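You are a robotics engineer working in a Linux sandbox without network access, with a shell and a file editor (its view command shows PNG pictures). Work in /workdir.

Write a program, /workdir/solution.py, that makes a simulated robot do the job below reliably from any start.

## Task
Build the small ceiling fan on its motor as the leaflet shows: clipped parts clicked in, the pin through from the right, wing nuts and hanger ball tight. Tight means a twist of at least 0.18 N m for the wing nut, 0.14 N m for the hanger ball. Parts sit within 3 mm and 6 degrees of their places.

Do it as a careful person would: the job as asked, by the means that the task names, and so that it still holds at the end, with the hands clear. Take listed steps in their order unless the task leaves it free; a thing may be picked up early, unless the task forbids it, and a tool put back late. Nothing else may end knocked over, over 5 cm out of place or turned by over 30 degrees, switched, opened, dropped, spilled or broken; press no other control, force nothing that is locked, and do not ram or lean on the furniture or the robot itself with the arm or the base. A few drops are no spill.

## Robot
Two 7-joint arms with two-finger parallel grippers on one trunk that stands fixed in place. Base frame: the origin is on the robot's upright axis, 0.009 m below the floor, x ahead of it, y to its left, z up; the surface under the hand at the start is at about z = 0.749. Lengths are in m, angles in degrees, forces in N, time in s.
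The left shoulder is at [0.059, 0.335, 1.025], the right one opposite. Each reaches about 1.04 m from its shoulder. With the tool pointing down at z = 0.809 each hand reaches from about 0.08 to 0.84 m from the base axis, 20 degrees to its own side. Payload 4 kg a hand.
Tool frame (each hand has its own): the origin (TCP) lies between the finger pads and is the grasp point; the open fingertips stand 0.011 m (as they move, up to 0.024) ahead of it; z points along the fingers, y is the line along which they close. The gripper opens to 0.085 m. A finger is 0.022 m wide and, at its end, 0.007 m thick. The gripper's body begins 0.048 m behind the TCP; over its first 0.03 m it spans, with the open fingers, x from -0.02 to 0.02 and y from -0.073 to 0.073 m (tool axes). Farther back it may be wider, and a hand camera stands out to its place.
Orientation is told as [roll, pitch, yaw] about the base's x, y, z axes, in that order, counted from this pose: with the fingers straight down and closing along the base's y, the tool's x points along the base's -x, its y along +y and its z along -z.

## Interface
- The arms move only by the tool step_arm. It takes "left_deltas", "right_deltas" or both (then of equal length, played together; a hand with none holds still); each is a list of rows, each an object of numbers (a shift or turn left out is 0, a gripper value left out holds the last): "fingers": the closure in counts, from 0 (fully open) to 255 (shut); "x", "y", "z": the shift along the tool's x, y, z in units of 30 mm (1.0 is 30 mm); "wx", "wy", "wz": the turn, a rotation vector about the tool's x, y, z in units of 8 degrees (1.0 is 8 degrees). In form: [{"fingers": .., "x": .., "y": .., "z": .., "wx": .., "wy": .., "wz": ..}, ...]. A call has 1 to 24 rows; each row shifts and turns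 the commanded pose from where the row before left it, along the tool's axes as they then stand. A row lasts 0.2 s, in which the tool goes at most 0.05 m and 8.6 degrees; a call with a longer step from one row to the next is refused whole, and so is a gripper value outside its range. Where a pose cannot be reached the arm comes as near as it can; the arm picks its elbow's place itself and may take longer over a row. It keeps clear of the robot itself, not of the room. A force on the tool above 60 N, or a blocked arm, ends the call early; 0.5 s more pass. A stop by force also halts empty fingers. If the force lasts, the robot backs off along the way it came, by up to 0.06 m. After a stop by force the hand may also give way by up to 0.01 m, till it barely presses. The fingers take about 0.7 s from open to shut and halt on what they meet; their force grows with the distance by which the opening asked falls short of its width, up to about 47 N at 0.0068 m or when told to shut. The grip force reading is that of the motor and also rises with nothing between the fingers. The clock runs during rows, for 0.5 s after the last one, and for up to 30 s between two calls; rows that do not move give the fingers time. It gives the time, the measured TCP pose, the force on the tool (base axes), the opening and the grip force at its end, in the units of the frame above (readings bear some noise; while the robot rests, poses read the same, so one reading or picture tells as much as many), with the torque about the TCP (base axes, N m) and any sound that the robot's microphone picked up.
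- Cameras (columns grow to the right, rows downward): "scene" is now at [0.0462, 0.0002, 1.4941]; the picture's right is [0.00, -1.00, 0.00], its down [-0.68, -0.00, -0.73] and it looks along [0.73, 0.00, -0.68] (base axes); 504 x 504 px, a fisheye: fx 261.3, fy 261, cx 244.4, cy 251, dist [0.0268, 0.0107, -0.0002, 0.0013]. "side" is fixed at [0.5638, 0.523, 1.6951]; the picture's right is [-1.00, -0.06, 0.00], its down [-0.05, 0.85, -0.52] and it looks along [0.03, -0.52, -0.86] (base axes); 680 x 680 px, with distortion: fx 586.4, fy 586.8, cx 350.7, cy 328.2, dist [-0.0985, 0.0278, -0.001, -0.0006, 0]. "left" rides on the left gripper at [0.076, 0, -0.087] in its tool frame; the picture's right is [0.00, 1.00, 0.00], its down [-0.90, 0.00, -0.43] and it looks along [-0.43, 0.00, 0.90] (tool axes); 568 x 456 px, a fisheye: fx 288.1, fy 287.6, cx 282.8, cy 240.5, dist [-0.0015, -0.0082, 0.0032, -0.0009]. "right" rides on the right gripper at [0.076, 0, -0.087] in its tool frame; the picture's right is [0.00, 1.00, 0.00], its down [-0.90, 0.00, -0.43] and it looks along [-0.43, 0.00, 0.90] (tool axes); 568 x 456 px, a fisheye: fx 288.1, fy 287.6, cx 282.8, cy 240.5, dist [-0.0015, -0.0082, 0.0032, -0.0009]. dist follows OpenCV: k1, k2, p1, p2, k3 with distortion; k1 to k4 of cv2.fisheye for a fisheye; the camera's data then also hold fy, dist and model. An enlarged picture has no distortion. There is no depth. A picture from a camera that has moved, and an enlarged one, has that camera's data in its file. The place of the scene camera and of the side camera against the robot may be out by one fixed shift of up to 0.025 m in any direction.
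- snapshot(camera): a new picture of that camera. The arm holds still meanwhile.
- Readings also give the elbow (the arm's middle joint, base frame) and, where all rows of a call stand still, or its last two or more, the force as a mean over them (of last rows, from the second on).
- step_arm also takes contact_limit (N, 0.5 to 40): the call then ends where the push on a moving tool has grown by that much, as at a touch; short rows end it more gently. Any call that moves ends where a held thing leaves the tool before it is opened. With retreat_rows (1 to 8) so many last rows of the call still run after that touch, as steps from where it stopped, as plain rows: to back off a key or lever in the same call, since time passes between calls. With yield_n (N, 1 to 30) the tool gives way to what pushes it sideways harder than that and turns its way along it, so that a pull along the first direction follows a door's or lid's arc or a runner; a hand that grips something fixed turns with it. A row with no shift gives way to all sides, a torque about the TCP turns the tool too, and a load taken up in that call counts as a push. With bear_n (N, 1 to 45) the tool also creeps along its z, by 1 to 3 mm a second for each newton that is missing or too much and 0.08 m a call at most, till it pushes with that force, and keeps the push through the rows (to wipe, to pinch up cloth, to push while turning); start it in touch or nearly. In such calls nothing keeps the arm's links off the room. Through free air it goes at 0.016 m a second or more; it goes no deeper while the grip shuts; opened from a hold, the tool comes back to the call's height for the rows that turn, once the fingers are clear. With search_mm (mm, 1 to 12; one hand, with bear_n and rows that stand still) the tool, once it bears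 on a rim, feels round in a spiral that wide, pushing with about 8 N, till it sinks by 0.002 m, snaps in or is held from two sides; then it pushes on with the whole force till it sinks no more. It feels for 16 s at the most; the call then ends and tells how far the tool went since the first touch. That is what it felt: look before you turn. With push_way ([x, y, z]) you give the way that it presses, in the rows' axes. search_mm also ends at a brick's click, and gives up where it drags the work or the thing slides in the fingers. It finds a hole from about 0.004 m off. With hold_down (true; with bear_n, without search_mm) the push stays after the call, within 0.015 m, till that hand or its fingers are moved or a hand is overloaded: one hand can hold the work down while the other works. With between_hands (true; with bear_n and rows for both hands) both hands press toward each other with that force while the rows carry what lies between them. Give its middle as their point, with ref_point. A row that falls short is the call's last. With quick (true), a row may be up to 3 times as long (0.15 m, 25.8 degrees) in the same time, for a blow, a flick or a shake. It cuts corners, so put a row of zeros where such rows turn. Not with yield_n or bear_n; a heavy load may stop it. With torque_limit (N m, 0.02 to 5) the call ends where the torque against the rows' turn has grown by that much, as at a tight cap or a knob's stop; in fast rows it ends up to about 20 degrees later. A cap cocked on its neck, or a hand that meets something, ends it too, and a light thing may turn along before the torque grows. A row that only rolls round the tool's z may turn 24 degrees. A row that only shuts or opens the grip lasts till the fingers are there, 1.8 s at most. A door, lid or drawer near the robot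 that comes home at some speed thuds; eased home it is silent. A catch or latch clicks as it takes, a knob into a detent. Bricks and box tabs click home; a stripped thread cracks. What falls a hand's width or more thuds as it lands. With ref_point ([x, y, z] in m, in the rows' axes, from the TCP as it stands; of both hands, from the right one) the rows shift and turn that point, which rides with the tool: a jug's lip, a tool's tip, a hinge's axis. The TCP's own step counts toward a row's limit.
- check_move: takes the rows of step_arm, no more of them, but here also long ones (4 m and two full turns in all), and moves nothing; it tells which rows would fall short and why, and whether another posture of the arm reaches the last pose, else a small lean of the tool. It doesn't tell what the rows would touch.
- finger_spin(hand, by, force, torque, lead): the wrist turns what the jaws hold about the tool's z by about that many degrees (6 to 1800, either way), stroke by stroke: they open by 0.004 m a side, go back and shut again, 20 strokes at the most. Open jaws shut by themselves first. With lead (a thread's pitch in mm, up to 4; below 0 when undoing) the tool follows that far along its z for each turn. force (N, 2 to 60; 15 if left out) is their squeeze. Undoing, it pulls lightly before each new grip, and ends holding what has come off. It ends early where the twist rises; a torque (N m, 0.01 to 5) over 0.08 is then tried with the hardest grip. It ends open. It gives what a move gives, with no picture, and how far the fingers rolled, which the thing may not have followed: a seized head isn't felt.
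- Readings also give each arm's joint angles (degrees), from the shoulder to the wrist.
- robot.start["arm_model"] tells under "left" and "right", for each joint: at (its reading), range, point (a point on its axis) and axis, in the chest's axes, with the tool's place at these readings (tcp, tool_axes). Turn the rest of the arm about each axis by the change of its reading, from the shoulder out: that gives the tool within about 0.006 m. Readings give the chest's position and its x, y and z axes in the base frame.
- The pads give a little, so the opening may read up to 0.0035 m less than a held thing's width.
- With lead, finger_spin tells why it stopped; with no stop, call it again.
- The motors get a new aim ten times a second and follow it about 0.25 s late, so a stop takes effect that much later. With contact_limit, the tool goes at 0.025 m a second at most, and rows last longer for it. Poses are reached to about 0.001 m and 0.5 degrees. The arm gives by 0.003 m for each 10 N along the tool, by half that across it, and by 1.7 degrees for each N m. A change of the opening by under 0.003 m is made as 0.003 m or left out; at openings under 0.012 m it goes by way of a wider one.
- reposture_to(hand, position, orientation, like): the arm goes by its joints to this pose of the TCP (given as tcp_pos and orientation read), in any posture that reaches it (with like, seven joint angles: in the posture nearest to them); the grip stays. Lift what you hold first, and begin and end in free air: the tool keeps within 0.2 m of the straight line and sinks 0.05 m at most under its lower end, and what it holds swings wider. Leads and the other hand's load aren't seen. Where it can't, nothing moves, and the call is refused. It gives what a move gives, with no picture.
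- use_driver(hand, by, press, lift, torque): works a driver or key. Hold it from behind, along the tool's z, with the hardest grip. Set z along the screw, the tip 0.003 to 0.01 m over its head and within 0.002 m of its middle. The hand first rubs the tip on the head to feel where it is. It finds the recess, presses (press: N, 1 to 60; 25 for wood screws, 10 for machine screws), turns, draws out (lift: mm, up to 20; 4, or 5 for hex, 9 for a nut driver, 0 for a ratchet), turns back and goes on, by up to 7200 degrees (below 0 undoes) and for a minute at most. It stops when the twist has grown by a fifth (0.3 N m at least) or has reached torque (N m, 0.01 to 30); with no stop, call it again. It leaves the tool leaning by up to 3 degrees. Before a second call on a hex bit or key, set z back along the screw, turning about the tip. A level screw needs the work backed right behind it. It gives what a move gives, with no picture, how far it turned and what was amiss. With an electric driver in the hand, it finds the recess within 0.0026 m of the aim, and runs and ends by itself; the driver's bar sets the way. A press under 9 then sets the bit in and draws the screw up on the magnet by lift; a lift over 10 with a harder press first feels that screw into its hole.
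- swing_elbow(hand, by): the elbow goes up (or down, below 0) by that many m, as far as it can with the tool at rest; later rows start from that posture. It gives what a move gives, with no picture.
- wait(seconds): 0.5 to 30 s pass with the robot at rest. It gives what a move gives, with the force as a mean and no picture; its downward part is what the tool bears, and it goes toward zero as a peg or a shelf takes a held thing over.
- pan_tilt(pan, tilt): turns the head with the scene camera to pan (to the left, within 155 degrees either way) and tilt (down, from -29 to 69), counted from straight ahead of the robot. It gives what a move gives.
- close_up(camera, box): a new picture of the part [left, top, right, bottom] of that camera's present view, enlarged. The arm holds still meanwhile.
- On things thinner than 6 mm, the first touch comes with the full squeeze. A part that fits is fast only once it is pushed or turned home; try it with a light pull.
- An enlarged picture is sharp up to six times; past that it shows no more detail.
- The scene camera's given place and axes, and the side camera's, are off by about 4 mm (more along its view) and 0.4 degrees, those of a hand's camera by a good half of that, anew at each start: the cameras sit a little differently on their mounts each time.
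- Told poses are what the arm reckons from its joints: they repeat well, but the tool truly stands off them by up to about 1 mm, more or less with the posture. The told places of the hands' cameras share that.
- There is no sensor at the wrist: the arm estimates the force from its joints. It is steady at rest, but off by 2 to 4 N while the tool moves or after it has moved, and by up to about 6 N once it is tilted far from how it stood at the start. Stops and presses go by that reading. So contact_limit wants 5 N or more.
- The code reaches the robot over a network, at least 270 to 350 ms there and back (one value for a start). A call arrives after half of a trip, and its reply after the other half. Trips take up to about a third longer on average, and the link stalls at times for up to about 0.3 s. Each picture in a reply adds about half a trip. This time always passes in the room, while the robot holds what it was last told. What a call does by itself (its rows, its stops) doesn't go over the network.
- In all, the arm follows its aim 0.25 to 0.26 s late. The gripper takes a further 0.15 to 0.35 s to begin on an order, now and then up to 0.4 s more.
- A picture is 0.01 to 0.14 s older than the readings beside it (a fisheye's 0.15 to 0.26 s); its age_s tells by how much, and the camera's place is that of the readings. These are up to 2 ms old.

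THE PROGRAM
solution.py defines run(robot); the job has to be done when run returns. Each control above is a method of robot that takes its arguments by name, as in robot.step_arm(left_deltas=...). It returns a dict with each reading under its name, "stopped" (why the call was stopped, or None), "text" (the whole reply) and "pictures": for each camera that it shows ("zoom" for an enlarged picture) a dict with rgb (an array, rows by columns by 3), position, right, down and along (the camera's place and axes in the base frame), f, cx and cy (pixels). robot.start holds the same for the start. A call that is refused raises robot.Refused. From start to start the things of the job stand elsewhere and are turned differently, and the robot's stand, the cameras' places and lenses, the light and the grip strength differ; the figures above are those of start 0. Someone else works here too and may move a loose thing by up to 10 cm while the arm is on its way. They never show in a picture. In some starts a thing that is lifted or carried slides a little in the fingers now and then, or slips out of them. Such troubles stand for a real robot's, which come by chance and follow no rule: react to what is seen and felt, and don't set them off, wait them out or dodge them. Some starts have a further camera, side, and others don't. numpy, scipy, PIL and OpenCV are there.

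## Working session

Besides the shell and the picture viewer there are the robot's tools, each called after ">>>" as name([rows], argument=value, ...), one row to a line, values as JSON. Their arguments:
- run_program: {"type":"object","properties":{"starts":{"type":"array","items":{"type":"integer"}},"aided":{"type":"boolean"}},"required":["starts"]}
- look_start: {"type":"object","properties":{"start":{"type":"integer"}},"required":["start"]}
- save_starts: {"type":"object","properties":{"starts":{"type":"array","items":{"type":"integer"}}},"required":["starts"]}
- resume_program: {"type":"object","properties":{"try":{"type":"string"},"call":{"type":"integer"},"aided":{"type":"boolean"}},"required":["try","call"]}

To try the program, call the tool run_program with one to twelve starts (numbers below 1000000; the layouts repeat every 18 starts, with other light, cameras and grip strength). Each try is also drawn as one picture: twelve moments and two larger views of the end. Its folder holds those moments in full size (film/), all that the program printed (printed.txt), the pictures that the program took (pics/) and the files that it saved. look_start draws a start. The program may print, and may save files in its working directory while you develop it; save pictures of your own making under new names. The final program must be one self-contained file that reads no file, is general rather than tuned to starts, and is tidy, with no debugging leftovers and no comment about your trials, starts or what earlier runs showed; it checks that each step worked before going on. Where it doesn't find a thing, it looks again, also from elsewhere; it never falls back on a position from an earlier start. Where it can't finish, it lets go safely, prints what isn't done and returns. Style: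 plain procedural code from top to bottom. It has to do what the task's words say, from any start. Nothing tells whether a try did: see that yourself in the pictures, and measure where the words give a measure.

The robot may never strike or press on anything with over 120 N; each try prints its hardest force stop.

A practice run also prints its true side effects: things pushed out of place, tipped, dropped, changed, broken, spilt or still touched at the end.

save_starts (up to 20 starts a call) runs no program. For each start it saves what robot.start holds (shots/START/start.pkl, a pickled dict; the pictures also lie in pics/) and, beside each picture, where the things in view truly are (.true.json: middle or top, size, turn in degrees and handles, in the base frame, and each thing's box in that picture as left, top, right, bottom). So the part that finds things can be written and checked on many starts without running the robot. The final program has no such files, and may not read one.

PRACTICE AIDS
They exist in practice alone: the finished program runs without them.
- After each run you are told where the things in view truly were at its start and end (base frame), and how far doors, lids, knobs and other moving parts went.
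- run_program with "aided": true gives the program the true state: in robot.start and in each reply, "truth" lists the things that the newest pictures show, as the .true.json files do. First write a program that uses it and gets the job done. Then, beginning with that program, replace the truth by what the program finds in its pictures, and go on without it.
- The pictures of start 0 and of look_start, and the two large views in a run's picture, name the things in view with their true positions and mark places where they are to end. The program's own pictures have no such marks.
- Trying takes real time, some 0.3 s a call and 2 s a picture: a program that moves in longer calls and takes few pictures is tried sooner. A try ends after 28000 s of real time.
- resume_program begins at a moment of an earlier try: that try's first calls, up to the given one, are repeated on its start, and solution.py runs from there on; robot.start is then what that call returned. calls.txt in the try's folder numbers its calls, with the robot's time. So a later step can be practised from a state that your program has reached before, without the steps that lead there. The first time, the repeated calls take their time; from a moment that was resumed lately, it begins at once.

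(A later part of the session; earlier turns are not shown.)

```bash
cd /workdir; cat dev/p7_plan.py
```

```text
# ---------------------------------------------------------------- the parts' seats

ROUND = [turn(Z * angle) for angle in range(0, 360, 15)]

# In the leaflet's order: the part's place (on the motor, or on each of its arms), the turns that make no
# difference, how far before that place the part begins to go on, and how far before it the hand lets go.
SEATS = {
    "terminal block": (shift(-26), ROUND[::12], 6, 2),
    "capacitor": (shift(26), ROUND[::12], 6, 2),
    "blade": (shift(), ROUND[:1], 21, 0),
    "clamp": (shift(0, 0, 4.9), ROUND[::12], 16, 0),
    "wing nut": (shift(0, 0, 10.9), ROUND, 10, 5.2),
    "downrod": (shift(), ROUND[::12], 32, 0),
    "pin": (shift(0, -8.55, 18.8) @ turn(Z * 90), [turn(X * angle) for angle in span(30)], 30, 7),
    "yoke cover": (shift(), ROUND, 126, 0),
    "canopy": (shift(0, 0, 55.5), ROUND, 71, 0),
    "hanger ball": (shift(0, 0, 110.8), ROUND, 14.5, 5.5),
}
ON_ROD = ("yoke cover", "canopy", "hanger ball")


def fitted_things():
    return [thing for thing in STATE["things"] if thing["fitted"]]


def taken_seats(name):
    return [thing["pose"] for thing in fitted_things() if thing["name"] == name]


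def free_seats(name):
    (seat, turns), taken = SEATS[name][:2], taken_seats(name)
    seats = [STATE["motor"] @ base @ seat for base in (ARMS if PARTS[name]["count"] == 4 else [np.eye(4)])]
    return [seat @ twist for seat in seats if all(gap(seat, pose)[0] > 30 for pose in taken) for twist in turns]


def way_out(name):
    """The direction from which the part comes to its seat."""
    return -STATE["motor"][:3, 1] if name == "pin" else Z


def nearest_seat(thing):
    """The seat, and how far the thing has yet to go in to it: infinitely far unless it is in line."""
    pose, way = settled(thing["name"], thing["pose"]), way_out(thing["name"])
    seat = min(free_seats(thing["name"]), key=lambda seat: sum(gap(seat, pose)))
    offset = (pose - seat)[:3, 3]
    in_line = np.linalg.norm(np.cross(offset, way)) < 3 and offset @ way > -3 and gap(seat, pose)[1] < 12
    return seat, offset @ way if in_line else np.inf


def blade_points(seats):
    return np.concatenate([np.zeros((0, 3)), *(cloud_of("blade", seat) for seat in seats)])


def covered(thing, seats, margin=20):
    """Whether blades on these seats would stand over the thing."""
    points = cloud_of(thing["name"], thing["pose"])
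    return np.any(height_map(blade_points(seats), margin)(points) > points[:, 2] + 15)


# ---------------------------------------------------------------- choosing grips

def resting_places(thing, rests, count):
    """Poses in which the thing could be put down on the open bench, clear of the fan's blades."""
    name, floor, random = thing["name"], STATE["bench"][2, 3], STATE["random"]
    points = obstacles(all_but(thing))
    fan = blade_points(STATE["motor"] @ ARMS)
    heights = height_map(points, 8) if name == "blade" else height_map(np.concatenate([points, fan]), 35)
    places, outline = [], PARTS[name]["model"]["cloud"][::9]
    for _ in range(30 * count):
        local = (shift(random.uniform(-180, 230), random.uniform(-520, 520)) @ turn(Z * random.uniform(0, 360))
                 @ rests[random.integers(len(rests))])
        if moved(local, outline)[:, 0].min() > -222 and heights(moved(STATE["bench"] @ local, outline)).max() < floor + 1:
            places.append(STATE["bench"] @ local)
            if len(places) == count:
                break
    return places


def makeshift_grips(name, pose):
    """Grips from all sides on a small part just as it lies. The more askew they meet it, the more they cost."""
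    holds = []
    for spin in np.arange(0, 180, 15) + heading(pose[:3, np.abs(pose[2, :3]).argmin()]):
        frame = inverse(pose) @ shift(*middle_of(name, pose)) @ turn(Z * spin)
        points = cloud_of(name, inverse(frame))
        patches = [points[side * points[:, 1] > (side * points[:, 1]).max() - 0.7] for side in (1, -1)]
        a, b = (np.r_[patch[:, :2].mean(0), np.percentile(patch[:, 2], 70)] for patch in patches)
        anchor, skew = frame @ shift(*(a + b)[:2] / 2, min(a[2], b[2])), np.hypot(*(a - b)[::2])
        holds += grips(anchor, round(np.ptp(points[:, 1])), span(65, 13), (3.5,), cost=1 + skew / 3, seats=False)
    return holds


def lift_off_bench(poses, width):
    """How much these tool poses must be raised for the gripper to clear the bench."""
    boxes, up = gripper_boxes(width), poses[..., 2, :3].copy()
    up[..., 1] = -abs(up[..., 1])
    lowest = (np.maximum(up, 0) @ boxes[:, 0::2].T + np.minimum(up, 0) @ boxes[:, 1::2].T).min(-1)
    return np.maximum(STATE["bench"][2, 3] - 0.3 - lowest - poses[..., 2, 3], 0)


def over_bench(pose, width):
    return shift(0, 0, lift_off_bench(pose, width)) @ pose


def best_access(points, pose, width, ways):
    """The cost, the direction of approach and the opening with which the gripper best gets to the pose."""
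    best, points = (np.inf, None, None), points[np.linalg.norm(points - moved(pose, -70 * Z), axis=1) < 190]
    for spare in (14, 7):
        jaw = min(width + spare, 85)
        for way in ways:
            free = spare / 2
            for back, up in ((0, 0), (10, 0), (25, 0), (45, 0), (70, 0), (55, 20), (55, 45)):
                free = room(points, shift(*way * back + Z * up) @ pose, jaw, free) if free > 0.3 else 0
            if free > 3:
                return 0, way, jaw
            if free > 0.3 and 3 / free - 1 < best[0]:
                best = (3 / free - 1, way, jaw)
    return best


def grip_costs(name, places, final, holds):
    """For each place (rows) and each hand and grip (columns): the costs of taking the part and of leaving it."""
    poses = places[:, None] @ holds["pose"]
    lifts, leans = np.zeros(poses.shape[:2]), between(poses[..., :3, 2], -Z)
    for width in np.unique(holds["width"]):
        lifts[:, holds["width"] == width] = lift_off_bench(poses[:, holds["width"] == width], width)
    possible = (leans < 68) & (lifts < 3)
    slants = between((poses[final] @ MOUNT)[..., :3, 3] - places[final, None, :3, 3], way_out(name))
    take, put, doubts = [], [], np.zeros(lifts.shape)
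    for grasp in STATE["tried"]:
        doubts[0] += 5 * (np.linalg.norm((poses[0] - grasp) / [0.4, 0.4, 0.4, 40], axis=(1, 2)) < 1)
    for hand in STATE["hands"]:
        costs = np.full(lifts.shape, np.inf)
        costs[possible] = strain(hand, poses[possible]) + (leans[possible] / 50) ** 2
        take.append(costs + holds["cost"] + doubts + np.where(lifts < 1.5, 2 * lifts, np.inf))
        costs += 0.4 * lifts + np.linalg.norm(places[:, None, :3, 3] - places[0, :3, 3], axis=2) / 600
        costs += (abs(between(places[:, :3, 2], Z) - 20) < 5)[:, None]
        costs[~holds["seats"] & (final[:, None] | (abs(poses[..., 2, 1]) > 0.15))] = np.inf
        costs[final] += (slants / 45) ** 2 + strain(hand, shift(*way_out(name) * SEATS[name][2]) @ poses[final])
        put.append(costs)
    return np.hstack(take), np.hstack(put)


def cheapest_route(take, put, final, direct):
    """The cost and the legs (from, column, to) of the cheapest way from place 0 to a final place."""
    onward = np.where(final, 0, np.inf)
    for _ in range(3):
        onward = np.where(final, 0, (take + (put + onward[:, None]).min(0)).min(1) + 3)
        onward[0] = np.inf
    legs, costs, place = [], [], 0
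    while not final[place]:
        totals = take[place] + put + np.where(final & (not direct and not legs), np.inf, onward)[:, None]
        target, column = np.unravel_index(totals.argmin(), totals.shape)
        if np.isinf(totals.min()):
            return np.inf, []
        legs.append((place, column, target))
        costs.append(totals.min())
        place = target
    return costs[0], legs


def plan_over(thing, seats, stopovers, choice, direct):
    """The first move of the cheapest way to a seat with these grips; at stopovers the grip or hand is changed."""
    name, around, access = thing["name"], obstacles(all_but(thing)), {}
    holds = {key: np.array([hold[key] for hold in choice]) for key in choice[0]}
    ends = [shift(*way_out(name) * SEATS[name][3]) @ seat for seat in seats]
    places = np.array([settled(name, thing["pose"]), *ends, *stopovers])
    final = np.repeat([False, True, False], [1, len(seats), len(stopovers)])
    take, put = grip_costs(name, places, final, holds)
    for _ in range(1500):
        cost, legs = cheapest_route(take, put, final, direct)
        if not legs:
            break
        stops = [(place, column % len(choice)) for start, column, end in legs for place in (start, end)]
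        if all(stop in access for stop in stops):
            _, column, end = legs[0]
            return choice[column % len(choice)] | {
                "thing": thing, "hand": STATE["hands"][column // len(choice)], "cost": cost, "final": final[end],
                "take": access[stops[0]], "put": access[stops[1]], "place": [None, *seats, *stopovers][end]}
        for place, hold in set(stops) - set(access):
            pose = over_bench(places[place] @ holds["pose"][hold], holds["width"][hold])
            ways = [way_out(name)] if final[place] else [Z] if place else [Z, -pose[:3, 2], unit(-pose[:3, 2] * [1, 1, 0.3])]
            points = np.concatenate([around, cloud_of(name, places[place])])
            toll, *access[place, hold] = best_access(points, pose, holds["width"][hold], ways)
            take[place, hold::len(choice)] += toll
            put[place, hold::len(choice)] += toll
    return {"cost": np.inf}


def plan(thing, direct=True):
    """The next move for the thing: straight to its seat if that is easy, else by way of the open bench."""
    name, kind, pose = thing["name"], PARTS[thing["name"]], settled(thing["name"], thing["pose"])
    seats, rests = free_seats(name), kind["layings"]
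    if name == "blade":
        if covered(thing, taken_seats(name), 5):
            return {"cost": np.inf}
        loose = [rival for rival in all_but(thing) if not rival["fitted"]]
        seats = [seat for seat in seats if not any(covered(rival, [seat]) for rival in loose)] or seats
    move = plan_over(thing, seats, [], kind["grips"], direct)
    if move["cost"] > 11:
        move = plan_over(thing, seats, resting_places(thing, rests, 300), kind["grips"], direct)
    if move["cost"] > 20 and kind["radius"] < 30:
        as_it_lies = shift(*-pose[:2, 3], -cloud_of(name, pose)[:, 2].min()) @ pose
        rival = plan_over(thing, seats, resting_places(thing, [*rests, as_it_lies], 400),
                          kind["grips"] + makeshift_grips(name, pose), direct)
        move = min(move, rival, key=lambda move: move["cost"])
    note("plan", name, {key: move.get(key) for key in ("hand", "cost", "final", "seats", "width", "take", "put")})
    return move


def easiest(courses, costs, width, things):
    """The hand and the course of tool poses that suit best, among those that leave the gripper room."""
    costs = np.array([strain(hand, courses).mean(1) + costs + gap(tool(hand), courses[0, 0])[0] / 1000
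                      for hand in STATE["hands"]])
    costs += STATE["random"].uniform(0, 0.5 * STATE["failures"], costs.shape)
    points = obstacles(things)
    points = points[np.linalg.norm(points - courses[..., :3, 3].mean((0, 1)), axis=1) < 250]
    for index in np.argsort(costs, None)[:np.isfinite(costs).sum()]:
        course = courses[index % len(courses)]
        if all(room(points, pose, width, 3) > 2 for pose in course):
            return STATE["hands"][index // len(courses)], course
    raise Failed("no hand gets there")


def touches(face, leans, rolls=(0,)):
    """Tool poses in which the shut fingertips touch a face (a pose with z out of its middle), flat or by an edge."""
    tips = [turn(Y * lean) @ DOWN @ shift(aside, 0, -fingertip(0)) @ turn(Z * roll) for lean in leans for roll in rolls
            for aside in ([(6.8 if roll else 10.5) * np.sign(lean)] if lean else [0, 3, -3])]
    return np.concatenate([face @ spin @ tips for spin in ROUND])


def trail(name, pose, point, pull):
    """The poses that a part goes through while this point of it is drawn across the bench."""
    poses, count = [], int(np.linalg.norm(pull) / 5)
    for share in np.arange(count) / count:
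        lever = (point + pull * share - middle_of(name, pose)) * [1, 1, 0]
        spin = np.cross(lever, pull / count) / (lever @ lever + (0.42 * PARTS[name]["radius"]) ** 2)
        pose = shift(*pull / count) @ about(point + pull * share, np.degrees(spin)) @ pose
        poses.append(pose)
    return poses


def pull_on(name, pose, hooked):
    """A random pull on the part, by its top or hooked behind it: where to touch, the pull and the part's poses."""
    random, cloud, floor = STATE["random"], cloud_of(name, pose), STATE["bench"][2, 3]
    facing = turn(Z * random.uniform(0, 360))
    way = facing[:3, 0]
    pull = way * random.uniform(25, 70 + PARTS[name]["radius"])
    if hooked:
        middle = middle_of(name, pose)
        spot = middle + way * (np.min((cloud - middle) @ way) - random.uniform(3, 16))
        return shift(*spot[:2], floor + 4.5) @ facing, pull + 5 * way, trail(name, pose, middle, pull)
    for spot in random.choice(cloud, (99, 2)).mean(1):
        nearby = cloud[np.linalg.norm((cloud - spot)[:, :2], axis=1) < 5]
        if len(nearby) >= 20:
            break
    return shift(*spot[:2], nearby[:, 2].max(initial=floor)) @ facing, pull, trail(name, pose, spot, pull)


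def plan_drag(thing):
    """A hand and a course on which its shut fingertips draw the thing to where it is easier to take."""
    name, start, floor, options = thing["name"], thing["pose"], STATE["bench"][2, 3], []
    pose, points, small = settled(name, start), obstacles(all_but(thing)), PARTS[name]["radius"] < 30
    cloud, around, tall = cloud_of(name, pose), KDTree(points), KDTree(points[points[:, 2] > floor + 25, :2])
    for hooked in STATE["random"].random(800) < 0.6 * small:
        face, pull, poses = pull_on(name, pose, hooked)
        outlines = [cloud_of(name, later)[::5] for later in poses]
        if (moved(inverse(STATE["bench"]), middle_of(name, poses[-1]))[0] < -200
                or any(around.query(outline + 4 * Z, distance_upper_bound=2)[0].min() < 2 for outline in outlines[1:])):
            continue
        courses = np.array([[shift(0, 0, 40) @ tip @ shift(0, 0, -50), tip @ shift(0, 0, -50), tip @ shift(0, 0, -14),
                             *(shift(*pull * share) @ tip for share in np.linspace(0, 1, 6))]
                            for tip in STATE["random"].choice(touches(face, span(60), (0, 90)), 80)
                            if not hooked or (3 < room(cloud, tip, 0) < 9 and min(abs(face[:3, 0] @ tip[:3, :2])) < 0.3)])
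        if not len(courses):
            continue
        try:
            hand, course = easiest(courses, between(courses[:, 0, :3, 2], -Z) / 30, 0, all_but(thing))
        except Failed:
            continue
        clearance = min(tall.query(outlines[-1][:, :2])[0].min(), 60)
        options.append(((hand, course, poses[-1]), np.linalg.norm(pull) / 30 - clearance / 6 - 8 * hooked))
        if len(options) == 30:
            break
    if not options:
        raise Failed(f"the {name} can be neither taken nor drawn out")
    rated = []
    for option, cost in sorted(options, key=second)[:8 if small else 30]:
        thing["pose"] = option[2]
        rated.append((option, cost + min(plan(thing)["cost"], 60)))
    thing["pose"] = start
    note("drag options", len(options), sorted(round(cost) for _, cost in rated))
    return min(rated, key=second)[0]
```

```bash
cd /workdir; cat dev/p6_move.py
```

```text
# ---------------------------------------------------------------- moving clear of things

def all_but(thing):
    return [rival for rival in STATE["things"] if rival is not thing]


def cloud_of(name, pose):
    return moved(pose, PARTS[name]["model"]["cloud"])


def obstacles(things):
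    fixed = [moved(STATE[key], model["cloud"]) for key, model in (("motor", MOTOR), ("bench", JIG), ("leaflet", LEAFLET))]
    return np.concatenate(fixed + [cloud_of(thing["name"], thing["pose"]) for thing in things])


def height_map(points, spread):
    """A function that tells how high the points rise within the spread of any places."""
    def cells(places):
        return tuple(np.moveaxis(np.clip(places[..., :2] / 5 + 300, 0, 599).astype(int), -1, 0))

    heights = np.full((600, 600), STATE["bench"][2, 3], np.float32)
    np.maximum.at(heights, cells(points), points[:, 2].astype(np.float32))
    heights = cv2.dilate(heights, cv2.getStructuringElement(cv2.MORPH_ELLIPSE, (2 * int(spread / 5) + 1,) * 2))
    return lambda places: heights[cells(places)]


def room(points, pose, width, most=10.0):
    """How near the gripper comes to any of the points, up to the given distance."""
    local, boxes = moved(inverse(pose), points), gripper_boxes(width)
    local[:, 1] = abs(local[:, 1])
    lows, highs = boxes[:, 0::2], boxes[:, 1::2]
    local = local[np.all((local > lows.min(0) - most) & (local < highs.max(0) + most), 1)][:, None]
    return np.sqrt(np.sum((local - np.clip(local, lows, highs)) ** 2, 2).min(initial=most ** 2))


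def swing_over(hand, goal, width):
    """Swings the arm round its shoulder, over all that stands in the way; gives the pose above the goal."""
    load = STATE["load"]
    body = np.concatenate([gripper_points(opening(hand), 5), gripper_points(width, 5)])
    if load and load["hand"] == hand:
        held = cloud_of(load["thing"]["name"], inverse(load["pose"]))[::11]
        body = np.concatenate([body, *(moved(turn(Y * droop), held) for droop in (-18, 0, 18))])
    twist = read(hand, "joint angles")[6] * (1 if hand == "right" else -1)
    start, end = to_polar(hand, tool(hand), twist), to_polar(hand, goal, posture(hand, goal)[3])
    course = np.linspace(start, end, 80)
    if "bench" in STATE:
        points = np.array([moved(from_polar(hand, values), body) for values in course])
        heights = height_map(obstacles(all_but(load and load["thing"])), 20)(points)
        lifts = (np.maximum(heights, STATE["bench"][2, 3] + 40) + 20 - points[..., 2]).max(1)
        course[:, 2] = np.maximum(course[:, 2], (course[:, 2] + lifts)[lifts > 0].max(initial=0))
    poses = [from_polar(hand, values) for values in course]
    path = line(tool(hand), poses[0])
    for pose, following in zip(poses, poses[1:]):
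        if len(line(path[-1], following)) > 1:
            path += line(path[-1], pose)
    sweep(hand, path + poses[-1:], 20)
    note("   joints", hand, read(hand, "joint angles").round(), np.round(posture(hand, poses[-1])[:4]), "minbend %.0f" % posture(hand, np.array(poses))[2].min())
    return poses[-1]


def travel(hand, goal, then=(), width=None):
    """Takes the hand to the goal and on along further poses; the fingers take their opening before it comes down.

    An arm that has twisted itself up on the way is first straightened out in free air.
    """
    width = opening(hand) if width is None else width
    above = swing_over(hand, goal, width)
    joints = read(hand, "joint angles")
    if joints[5] < 0 or abs(joints[2]) > 75 or gap(tool(hand), above)[1] > 5:
        note("UNTANGLE")
        free_air = standby(hand, 0)
        swing_over(hand, free_air, width)
        reposture(hand, free_air)
        above = swing_over(hand, goal, width)
    if gap(tool(hand), above)[0] > 30 or gap(tool(hand), above)[1] > 10:
        raise Failed("the arm fell short")
    if abs(width - opening(hand)) > 1.5 and not STATE["load"]:
        fingers(hand, width)
    sweep(hand, [within_reach(hand, pose) for pose in (above, goal, *then)], 5)


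def standby(hand, aside):
    """A pose high above the bench, so many degrees out to the hand's own side."""
    facing = heading(STATE["bench"][:3, 0]) if "bench" in STATE else 0
    return from_polar(hand, [facing + (aside if hand == "left" else -aside), 440, 1040, 0, 0, 0])


def park(hand):
    if gap(tool(hand), standby(hand, 70))[0] > 70:
        travel(hand, standby(hand, 70))


# ---------------------------------------------------------------- looking

MOUNT = shift(76, 0, -87) @ turn(Y * -25.36) @ turn(Z * 90)


def zoom(hand, point, half):
    """An enlarged picture from the hand's camera that shows so many mm to either side of the point."""
    call("wait", seconds=0.5)
    lens = STATE["start"]["pictures"][hand]
    local = moved(inverse(tool(hand) @ MOUNT @ STATE["correction"][hand]), point)
    middle = [lens["cx"], lens["cy"]] + lens["f"] * np.radians(between(local, Z)) * unit(local[:2])
    radius = np.clip(lens["f"] * np.arctan(half / np.linalg.norm(local)), 44, 160)
    middle = np.clip(middle, radius, np.array(lens["rgb"].shape[1::-1]) - 1 - radius)
    reply = call("close_up", camera=hand, box=[int(v) for v in (*middle - radius, *middle + radius)])
    view = view_of(reply["pictures"]["zoom"], STATE["correction"][hand])
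    return view | {"camera": hand, "gripper": [moved(tool(hand), gripper_solid(opening(hand)))]}


OUTLOOKS = np.array([(slant, side, aside) for slant in span(55, 5) for side in span(120, 15) for aside in (0, 10, 20)])
STANCES = np.array([turn(Z * side) @ turn(Y * (slant + aside)) @ turn(Z * 90) @ DOWN for slant, side, aside in OUTLOOKS])
SIGHTLINES = np.array([(turn(Z * side) @ turn(Y * slant))[:3, 2] for slant, side, _ in OUTLOOKS])


def sightline(slant, bearing):
    """The direction from a thing to a camera, with the bearing counted in the bench's frame."""
    return (STATE["bench"] @ turn(Z * bearing) @ turn(Y * slant))[:3, 2]


def viewpoint(hand, point, distance, direction=Z):
    """An easy, safe pose from which the camera sees the point from about this direction, and its cost."""
    outward = turn(Z * heading(point - shoulder(hand)))
    poses = STANCES.copy()
    poses[:, :3, 3] = SIGHTLINES * distance
    poses = shift(*point) @ outward @ poses @ inverse(MOUNT)
    costs = (strain(hand, poses) + (between(moved(outward, SIGHTLINES), direction) / 15) ** 2
             + np.sum((OUTLOOKS[:, 1:] / [110, 30]) ** 2, 1))
    points = obstacles(STATE["things"])[::3]
    for index in np.argsort(costs)[:np.isfinite(costs).sum()]:
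        pose = poses[index]
        if moved(pose, gripper_points(85))[:, 2].min() > STATE["bench"][2, 3] + 40 and room(points, pose, 85, 26) > 25:
            return pose, costs[index]
    return None, np.inf


def look(hand, point, distance, half, direction=Z):
    pose, _ = viewpoint(hand, point, distance, direction)
    if pose is None:
        raise Failed("there is no place to look from")
    park(other(hand))
    travel(hand, pose, width=85)
    return zoom(hand, point, half)


def look_twice(thing):
    """Two close views of the thing, from directions well apart in which little hides it."""
    name, radius, middle = thing["name"], PARTS[thing["name"]]["radius"], middle_of(thing["name"], thing["pose"])
    hand, points, options = nearer_hand(middle), cloud_of(name, thing["pose"])[::20] + 2 * Z, []
    blockers = np.concatenate(fixed_solids() + [solid_of(rival) for rival in all_but(thing)])
    for way in [sightline(slant, bearing) for slant in (15, 30, 45) for bearing in range(0, 360, 45)]:
        pose, cost = viewpoint(hand, middle, 230 + radius, way)
        if cost < 50:
            eye = (pose @ MOUNT)[:3, 3]
            cost += between(way, Z) / 30 + 15 * hidden(eye, points, blockers).mean()
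            options.append((way, cost + STATE["random"].uniform(0, STATE["failures"]), eye - middle))
    if not options:
        raise Failed(f"the {name} cannot be looked at")
    first = min(options, key=second)
    last = min(options, key=lambda option: option[1] + (min(between(option[2], first[2]) - 40, 0) / 8) ** 2)
    return [look(hand, middle, 230 + radius, 20 + radius, option[0]) for option in (first, last)]


def nearer_hand(point):
    """The hand that looks at this point more easily, with a liking for the one that is already out."""
    return min(STATE["hands"], key=lambda hand: np.linalg.norm(point - shoulder(hand))
               + 0.4 * np.linalg.norm(point - tool(hand)[:3, 3]))


def set_motor(pose):
    STATE["motor"] = shift(*pose[:3, 3]) @ turn(Z * heading(pose[:3, 0]))
    STATE["bench"] = STATE["motor"] @ shift(0, 0, -MOTOR_HEIGHT)


def find_motor():
    """Looks round with the head till it sees the motor."""
    for pan, tilt in ((0, 48), (-40, 48), (40, 48), (-20, 40), (20, 40), (-75, 48), (75, 48), (0, 56)):
        call("pan_tilt", pan=pan, tilt=tilt)
        picture = call("close_up", camera="scene", box=[134, 141, 354, 361])["pictures"]["zoom"]
        view = view_of(picture) | {"camera": ("scene", pan, tilt)}
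        motor, score = match_motor(view, 795)
        if score > 0.45:
            set_motor(motor)
            STATE["leaflet"] = match_leaflet(view)
            return view
    raise Failed("the motor is nowhere in sight")


def measure_motor(hand):
    """Looks at the motor from four sides, which also tells how the hand's camera truly sits."""
    views = [look(hand, STATE["motor"][:3, 3], 290, 160)]
    heights = STATE["motor"][2, 3] + np.array(span(30))
    motor, _ = max((match_motor(views[0], height) for height in heights), key=second)
    motor, _ = fit(MOTOR, motor, views, [9, 9, 20, 0.3, 0.3, 5], 4)
    views += [look(hand, motor[:3, 3], 290, 115, sightline(*way)) for way in ((40, 95), (30, 180), (40, -95))]
    motor, correction, support = calibrate(views, motor)
    if support < 0.25:
        raise Failed("the motor could not be measured")
    STATE["correction"][hand] = correction
    return motor


def refit(thing, views, slack=(4, 4, 6, 6, 6, 6), reach=4.0):
    """Fits the thing anew to those of the views that show it, and gives the support."""
    name, middle = thing["name"], middle_of(thing["name"], thing["pose"])
    views = sorted((view for view in views if in_picture(view, project(view, middle))),
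                   key=lambda view: np.linalg.norm(view["pose"][:3, 3] - middle))[:4] or views[:1]
    blockers = fixed_solids() + [solid_of(rival) for rival in all_but(thing)]
    thing["pose"], support = fit(PARTS[name]["model"], thing["pose"], views, slack, reach, blockers=blockers)
    return support


def settled(name, pose):
    """The pose, laid exactly into the rest that it is close to.

    A lying nut is levelled at its lower wing. The downrod stands only in slots, which run along the bench's x.
    """
    kind, middle, floor, dip = PARTS[name], middle_of(name, pose), STATE["bench"][2, 3], 0
    if name == "pin":
        back = Z if abs(pose[2, 0]) < 0.9 else -STATE["bench"][:3, 0]
        pose = pose @ turn(X * -heading(back @ pose[:3, [2, 1]]))
    if name == "downrod" and pose[2, 2] > 0.97:
        pose = pose @ turn(Z * (heading(STATE["bench"][:3, 0]) - heading(pose[:3, 0])))
    if name == "wing nut" and abs(pose[2, 2]) < 0.7:
        pose, dip = pose @ turn(Z * heading(-pose[2])), min(18 * abs(pose[2, 1]), 4.8)
    for rest in kind["rests"] if name not in ("blade", "downrod") else ():
        up = pose[:3, :3] @ rest[2, :3]
        for perch in (0, kind["perch"]):
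            rise = floor + perch + middle_of(name, rest)[2] - middle[2]
            if between(up, Z) < {"pin": 3, "wing nut": 13}.get(name, 8) and -4 < -rise < 2:
                return shift(0, 0, rise - dip * (abs(rest[2, 2]) < 0.1)) @ about(middle, swing(up, Z)) @ pose
    return afloat(name, shift(0, 0, -dip) @ pose)


def afloat(name, pose):
    """The pose, raised where the part would reach into the bench."""
    return shift(0, 0, max(STATE["bench"][2, 3] - cloud_of(name, pose)[:, 2].min(), 0)) @ pose


def mix_ups(name, pose):
    """The pose and those that are easily taken for it."""
    if name == "wing nut" and pose[2, 2] > 0.9:
        return [pose @ spin for spin in ROUND[:12]]
    if name == "downrod" and pose[2, 2] < 0.9:
        return [pose @ about(72 * Z, X * flip) @ shift(0, 0, slide) @ spin
                for flip in (0, 180) for slide in span(18, 6) for spin in ROUND[:12:2]]
    return [pose]


def inspect(thing):
    """Measures a thing from two sides; it is struck off where it is not there."""
    name, middle, views = thing["name"], middle_of(thing["name"], thing["pose"]), look_twice(thing)
    hunches, on_seat = mix_ups(name, thing["pose"]), np.isfinite(nearest_seat(thing)[1])
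    thing["pose"], merit = recognise(name, views, evidence_for(name, views[0], all_but(thing)) * (not on_seat),
                                     project(views[0], middle), 12, cloud_of(name, thing["pose"])[:, 2].min(), hunches)
    support = refit(thing, views, reach=2)
    if support < 0.36 and not thing["fast"]:
        pose, rival = recognise_tumbled(name, views, all_but(thing), middle)
        note("TUMBLED" if rival > support + 0.05 else "tumble", support, rival, gap(pose, thing["pose"]))
        if rival > support + 0.05:
            thing["pose"], support = pose, rival
    note("inspect", name, on_seat, merit, support, middle_of(name, thing["pose"]) - middle, "low", cloud_of(name, thing["pose"])[:, 2].min() - STATE["bench"][2, 3], "tilt", between(thing["pose"][:3, 2], Z))
    keep("insa", views[0], [thing]), keep("insb", views[1], [thing])
    if support < 0.25 and not thing["fast"]:
        STATE.update(things=all_but(thing), surveyed=False)
        raise Failed(f"the {name} is not where it was")
    thing["sure"] = np.linalg.norm(middle_of(name, thing["pose"]) - middle) < 15
    if thing["sure"] and name in ("capacitor", "terminal block") and not (on_seat and nearest_seat(thing)[1] < np.inf):
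        find_top(thing, views[0]["camera"])


def find_top(thing, hand):
    """Turns a block's pose so that its z points out of the face with the screws or the print."""
    name, marks = thing["name"], []
    poses = [thing["pose"], thing["pose"] @ about(PARTS[name]["middle"], X * 180)]
    for pose in poses:
        top, normal = pose @ shift(*2 * PARTS[name]["middle"]), pose[:3, 2]
        if normal[2] < -0.5:
            marks.append(0.0)
            continue
        view = look(hand, top[:3, 3], 230, 30, unit(normal + 1.1 * Z))
        grid = np.dstack([*np.meshgrid(np.linspace(-3.5, 3.5, 20), np.linspace(-11, 11, 60)), np.zeros((60, 20))])
        tones = np.log(sample(view["rgb"], project(view, moved(top, grid))) + 8)[..., 2]
        mark = np.mean(np.std(tones - ndimage.gaussian_filter1d(tones, 8, axis=0), axis=0))
        facing = normal @ unit(view["pose"][:3, 3] - top[:3, 3])
        note("top", name, mark, facing)
        marks.append(np.log(mark / 0.08) * np.clip(facing - 0.1, 0, 0.4))
    thing["pose"] = poses[int(np.argmax(marks))]


def confirmed(thing, views):
    """Measures a thing that was spotted in the views. A doubtful one has to stand up to a close look."""
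    refit(thing, views)
    try:
        if thing["merit"] < 0.82:
            inspect(thing)
    except Failed:
        note("REFUTED", thing["name"])
        STATE["things"] = all_but(thing)
        return False
    return True


def survey():
    """Finds all loose things anew, looking from other sides too while any is missing."""
    for number, slant in enumerate((25 * (STATE["failures"] > 3), 25, 40)):
        direction = sightline(slant, STATE["random"].uniform(90, 270))
        middle = STATE["bench"] @ shift(*STATE["random"].uniform([10, -30], [50, 30]))
        places = [moved(middle, [x * (-1) ** row, 400 - 225 * row, 0]) for row in range(5) for x in (-150, 0, 150)]
        views, refuted = [look(nearer_hand(place), place, 420, 190, direction) for place in places], []
        if not number:
            STATE["leaflet"], _ = fit(LEAFLET, STATE["leaflet"] @ shift(-5), views, [15, 15, 0.01, 0.01, 0.01, 3], 20)
            STATE["things"] = [thing for thing in STATE["things"] if thing["fitted"] or nearest_seat(thing)[1] < np.inf]
        for keen in (False, True, True, True):
            found = take_stock(views, refuted, keen)
            STATE["things"] += found
            if found: note("stock", number, keen, [(thing["name"], round(thing["merit"], 2)) for thing in found if keen or thing["merit"] < 0.85], "MISSING", [name for name in PARTS if missing(name, STATE["things"])])
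            refuted += [lead for lead, thing in zip(map(dict, found), found) if not confirmed(thing, views)]
        if not any(missing(name, STATE["things"]) for name in PARTS):
            break
    STATE["surveyed"] = True
```

```bash
cd /workdir; cat dev/p1_core.py; cat dev/x_dev.py
```

```text
"""Builds the small ceiling fan in the order of its leaflet.

Lengths are in mm and angles in degrees. A pose is a 4 x 4 matrix in the base frame.
"""
import warnings

import cv2
import numpy as np
from scipy import ndimage
from scipy.spatial import KDTree
from scipy.spatial.transform import Rotation

X, Y, Z = np.eye(3)
HANDS = ("right", "left")
STATE = {}


class Failed(Exception):
    """A step did not work out; it may be tried again."""


# ---------------------------------------------------------------- poses

def second(pair):
    return pair[1]


def unit(v):
    return v / np.maximum(np.linalg.norm(v, axis=-1, keepdims=True), 1e-12)


def wrap(angle):
    return (angle + 180.0) % 360.0 - 180.0


def heading(v):
    return np.degrees(np.arctan2(v[..., 1], v[..., 0]))


def between(a, b):
    return np.degrees(np.arccos(np.clip(np.sum(unit(a) * unit(b), -1), -1, 1)))


def shift(x=0.0, y=0.0, z=0.0):
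    pose = np.eye(4)
    pose[:3, 3] = x, y, z
    return pose


def turn(vector):
    pose = np.eye(4)
    pose[:3, :3] = cv2.Rodrigues(np.radians(np.asarray(vector, float)))[0]
    return pose


def about(point, rotation):
    return shift(*point) @ turn(rotation) @ shift(*-point)


def turn_of(pose):
    return Rotation.from_matrix(pose[:3, :3]).as_rotvec(degrees=True)


def inverse(pose):
    return np.linalg.inv(pose)


def moved(pose, points):
    return np.asarray(points, float) @ pose[:3, :3].T + pose[:3, 3]


def swing(a, b):
    """The shortest turn that takes direction a to direction b."""
    axis = np.cross(a, b)
    return unit(axis if np.linalg.norm(axis) > 1e-9 else np.cross(a, [0.6, 0.64, 0.48])) * between(a, b)


def gap(a, b):
    return np.linalg.norm(a[:3, 3] - b[:3, 3]), np.linalg.norm(turn_of(inverse(a) @ b))


# ---------------------------------------------------------------- the arms

DOWN = np.diag([-1.0, 1.0, -1.0, 1.0])
UPPER_ARM, FOREARM, HAND = 421.0, 314.3, 309.5


def call(name, **arguments):
    reply = getattr(STATE["robot"], name)(**arguments)
    if "left_tcp_pos" in reply:
        STATE["reading"] = reply
    STATE["heard"] += reply.get("heard", "")
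    return reply


def read(hand, name):
    return np.array(STATE["reading"][f"{hand}_{name}"], float)


def other(hand):
    return "left" if hand == "right" else "right"


def tool(hand):
    pose = shift(*1000 * read(hand, "tcp_pos"))
    pose[:3, :3] = Rotation.from_euler("xyz", read(hand, "orientation"), degrees=True).as_matrix()
    return pose @ DOWN


def opening(hand):
    return 1000 * float(read(hand, "grip_width"))


def fingertip(width):
    """How far the fingertips stand ahead of the TCP at this opening."""
    return np.sqrt(57.15 ** 2 - (width / 2 - 5.5) ** 2) - 32.9


def shoulder(hand):
    start = STATE["start"]
    point = np.array(start["arm_model"][hand]["point"][1]) @ np.array(start["chest axes"])
    return 1000 * (point + start["chest position"])


def posture(hand, poses):
    """With the elbow up: the arm's stretch, the wrist's three angles and the elbow's place."""
    along, across = poses[..., :3, 2], poses[..., :3, 1]
    wrist = poses[..., :3, 3] - HAND * along - shoulder(hand)
    stretch = np.linalg.norm(wrist, axis=-1)
    hinge = unit(np.cross(Z, wrist))
    cosine = np.clip((UPPER_ARM ** 2 + stretch ** 2 - FOREARM ** 2) / (2 * UPPER_ARM * stretch), -1, 1)[..., None]
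    elbow = UPPER_ARM * (cosine * unit(wrist) + np.sqrt(1 - cosine ** 2) * np.cross(unit(wrist), hinge))
    forearm = unit(wrist - elbow)
    bend_axis = unit(np.cross(forearm, along))

    def about(a, b, axis):
        return np.degrees(np.arctan2(np.sum(np.cross(a, b) * axis, -1), np.sum(a * b, -1)))

    return (stretch, about(hinge, bend_axis, forearm), between(forearm, along),
            about(bend_axis, -across, -along), elbow + shoulder(hand))


def strain(hand, poses):
    """0 for an easy pose, more near the joints' ends or across the trunk, infinite out of reach."""
    stretch, roll, bend, twist, elbow = posture(hand, poses)
    inward = heading(elbow - shoulder(hand)) * (1 if hand == "right" else -1)
    shares = np.array([(stretch - 690) / 40, (340 - stretch) / 60, (bend - 98) / 15, (45 - bend) / 27,
                       (abs(roll) - 110) / 45, (abs(twist) - 135) / 33, (inward - 38) / 16])
    return np.where(shares.max(0) > 1, np.inf, 3 * np.sum(np.maximum(shares, 0) ** 2, 0))


def line(start, goal, pace=45.0):
    """Poses on the straight way to the goal, no more than one row apart."""
    distance, angle = gap(start, goal)
    count = int(max(distance / pace, angle / 8.3)) + 1
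    return [shift(*(goal - start)[:3, 3] * t) @ start @ turn(turn_of(inverse(start) @ goal) * t)
            for t in np.arange(1, count + 1) / count]


def to_polar(hand, pose, twist):
    """A pose as the wrist's bearing and range from the shoulder, the height, two leans and the roll."""
    wrist = moved(pose, -HAND * Z) - shoulder(hand)
    local = turn(-Z * heading(wrist)) @ pose
    lean = swing(-Z, local[:3, 2])
    roll = heading((turn(-lean) @ local)[:3, 0])
    return np.array([heading(wrist), np.hypot(*wrist[:2]), pose[2, 3], *lean[:2], twist + wrap(roll - twist)])


def from_polar(hand, values):
    """The reverse, drawn in toward the shoulder where the arm would be too short."""
    bearing, span, height, lean_x, lean_y, roll = values
    pose = turn([lean_x, lean_y, 0]) @ turn(Z * (roll + 180)) @ DOWN
    rise = height - HAND * pose[2, 2] - shoulder(hand)[2]
    wrist = shift(min(span, np.sqrt(732 ** 2 - rise ** 2)), 0, rise)
    return shift(*shoulder(hand)) @ turn(Z * bearing) @ wrist @ pose @ shift(0, 0, HAND)


def within_reach(hand, pose):
    return from_polar(hand, to_polar(hand, pose, 0))


def rows_along(start, path):
    rows = []
    for before, after in zip([start] + path[:-1], path):
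        change = inverse(before) @ after
        values = [*change[:3, 3] / 30, *turn_of(change) / 8]
        rows.append(dict(zip(("x", "y", "z", "wx", "wy", "wz"), map(float, values))))
    return rows


def step(hand, rows, **options):
    reply = call("step_arm", **{f"{hand}_deltas": rows}, **options)
    if STATE["load"] and "left the tool" in (reply["stopped"] or ""):
        raise Failed(f"the {STATE['load']['thing']['name']} has slipped out")
    return reply


def follow(hand, path, **options):
    rows = rows_along(tool(hand), path)
    for first in range(0, len(rows), 24):
        reply = step(hand, rows[first:first + 24], **options)
        if reply["stopped"]:
            break
    return reply


def sweep(hand, waypoints, tolerance, pace=45.0):
    """Goes through free air by way of these poses, and tells whether the arm got to the last."""
    path = [pose for start, end in zip([tool(hand)] + waypoints, waypoints) for pose in line(start, end, pace)]
    if stopped := follow(hand, path)["stopped"]:
        raise Failed(stopped)
    if max(gap(tool(hand), path[-1])) > tolerance:
        note("short", gap(tool(hand), path[-1]), read(hand, "joint angles"), posture(hand, path[-1])[:4])
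    return max(gap(tool(hand), path[-1])) <= tolerance


def reach(hand, goal, tolerance=0.35):
    """Goes straight to a pose nearby and makes up for what the arm falls short."""
    for _ in range(3):
        distance, angle = gap(tool(hand), goal)
        if distance > tolerance or angle > 2 * tolerance:
            sweep(hand, [goal], 4, 15)
    if max(gap(tool(hand), goal)) > 2.5:
        raise Failed("the arm fell short")


def jaws(width):
    return {"fingers": float(np.interp(width, [0, 24.8, 52.1, 85.3], [255, 180, 100, 0]))}


def fingers(hand, width):
    return step(hand, [jaws(width)])


def reposture(hand, goal):
    """Goes to the pose by the joints, to end with the elbow up."""
    stretch, roll, bend, twist, elbow = posture(hand, goal)
    side = 1 if hand == "right" else -1
    upper = elbow - shoulder(hand)
    fold = between(upper, goal[:3, 3] - HAND * goal[:3, 2] - elbow)
    like = [side * heading(upper), between(Z, upper), 0, fold, -side * roll, bend, side * twist]
    with warnings.catch_warnings():
        warnings.simplefilter("ignore")
        angles = Rotation.from_matrix((goal @ DOWN)[:3, :3]).as_euler("xyz", degrees=True)
    return call("reposture_to", hand=hand, position=(goal[:3, 3] / 1000).tolist(),
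                orientation=angles.tolist(), like=[float(v) for v in like])


import pickle, time, glob, traceback, os
np.set_printoptions(suppress=True, precision=2, linewidth=250)
TN={'small blade':'blade','blade clamp':'clamp','short downrod':'downrod','clevis pin':'pin','yoke cover':'yoke cover','ceiling canopy':'canopy','wing nut':'wing nut'}
DEV = {"calls": 0, "clock": 0}
def _fmt(a):
    if isinstance(a, (float, np.floating)): return "%.2f" % a
    if isinstance(a, (tuple, list)): return "(" + " ".join(_fmt(x) for x in a) + ")"
    if isinstance(a, dict): return "{" + " ".join(f"{k}:{_fmt(v)}" for k, v in a.items()) + "}"
    return str(a)
def note(*a):
    with open("log.txt", "a") as f: print("%d t%.0f" % (DEV["calls"], DEV["clock"]), *map(_fmt, a), file=f)
def extra(r): return {k: r[k] for k in r if k not in STATE['start'] and k not in ('truth', 'pictures', 'stopped') and 'joints allow' not in k and 'mean force' not in k and 'stops so far' not in k and 'stopped in' not in k}
_call = call
def call(name, **arguments):
    DEV["calls"] += 1
    r = _call(name, **arguments)
    DEV["clock"] = r.get("clock", DEV["clock"]); DEV["last"] = name
    if r.get("stopped") and "contact_limit" not in arguments: note("STOPPED", name, r["stopped"])
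    if "truth" in r: DEV["truth"] = r["truth"]
    for k in r:
        if "sound" in k or "heard" in k: note("SOUND", k, r[k])
    return r
def keep(tag, view, things=(), models=()):
    im = np.ascontiguousarray(view['rgb'][:, :, ::-1].clip(0, 255).astype('uint8'))
    items = [(PARTS[t["name"]]["model"], t["pose"]) for t in things] + list(models)
    for i, (model, pose) in enumerate(items):
        s, o = seen_edges(model, pose, view, [moved(p, m["faces"]) for j, (m, p) in enumerate(items) if j != i])
        for p, k in zip(project(view, moved(pose, model['points'][s])), o): cv2.circle(im, tuple((p * 16).round().astype(int).tolist()), 10, (0, 0, 255) if k else (0, 255, 255), -1, cv2.LINE_AA, 4)
    for t in things:
        c = [(np.linalg.norm(e := middle_of(t["name"], t["pose"]) - 1000 * np.array(q["centre"])), e, q.get("tilt"), q.get("yaw")) for q in DEV.get("truth", []) if TN.get(q["name"]) == t["name"]]
        if c and tag[-1] != "a":
            c = min(c, key=lambda x: x[0]); note("   err" + "!!!" * int(c[0] > 2.5), tag, t["name"], c[1], "tilt %.0f/%s" % (between(t["pose"][:3, 2], Z), c[2]))
    cv2.imwrite("k%04d_%s.jpg" % (DEV["calls"], tag), im)
def checkpoint(tag, move=None):
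    if DEV["last"] == "close_up": call("wait", seconds=0.5)
    if move: DEV["move"] = move
    note("== CHECKPOINT", tag)
    state = {k: v for k, v in STATE.items() if k != "robot"}
    state["start"] = state["start"] | {"pictures": {k: v | {"rgb": np.broadcast_to(0, v["rgb"].shape[:2] + (0,))} for k, v in state["start"]["pictures"].items()}}
    pickle.dump((state, DEV), open("ck_%d_%.1f.pkl" % (DEV["calls"], DEV["clock"]), "wb"))
def show(h, r, tag=''): note(tag, r['stopped'], tool(h)[:3, 3], read(h, 'contact_force'), read(h, 'torque'), 'w%.1f' % opening(h), extra(r))
def which():
    for f in glob.glob('/workdir/shots/*/start.pkl'):
        if np.allclose(pickle.load(open(f,'rb'))['right_tcp_pos'], STATE['start']['right_tcp_pos'], atol=3e-4): return int(f.split('/')[-2])
_run = run
def run(robot):
    t0 = time.time()
    try:
        if "arm_model" in robot.start and robot.start["clock"] < 1: _run(robot)
        else:
            best = None
            for f in sorted(glob.glob("/workdir/runs/*/ck_*.pkl")):
                dt = abs(float(f[:-4].split("_")[-1]) - robot.start["clock"])
                if dt < 3:
                    state, dev = pickle.load(open(f, "rb"))
                    e = dt + sum(1000 * np.abs(np.array(state["reading"][h + "_tcp_pos"]) - robot.start[h + "_tcp_pos"]).sum() for h in HANDS)
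                    if best is None or e <= best[0]: best = (e, f, state, dev)
            STATE.update(best[2], robot=robot, reading=robot.start); STATE.setdefault("tried", []); STATE["failures"] = 0; DEV.update(best[3]); note("resumed", best[0], best[1])
            globals().get("experiment", assemble)()
    except BaseException:
        note(traceback.format_exc())
    if "truth" in DEV and "motor" in STATE: pickle.dump((DEV["truth"], STATE["motor"]), open("end.pkl", "wb"))
    note("real time", time.time() - t0, "cpu", time.process_time())
```

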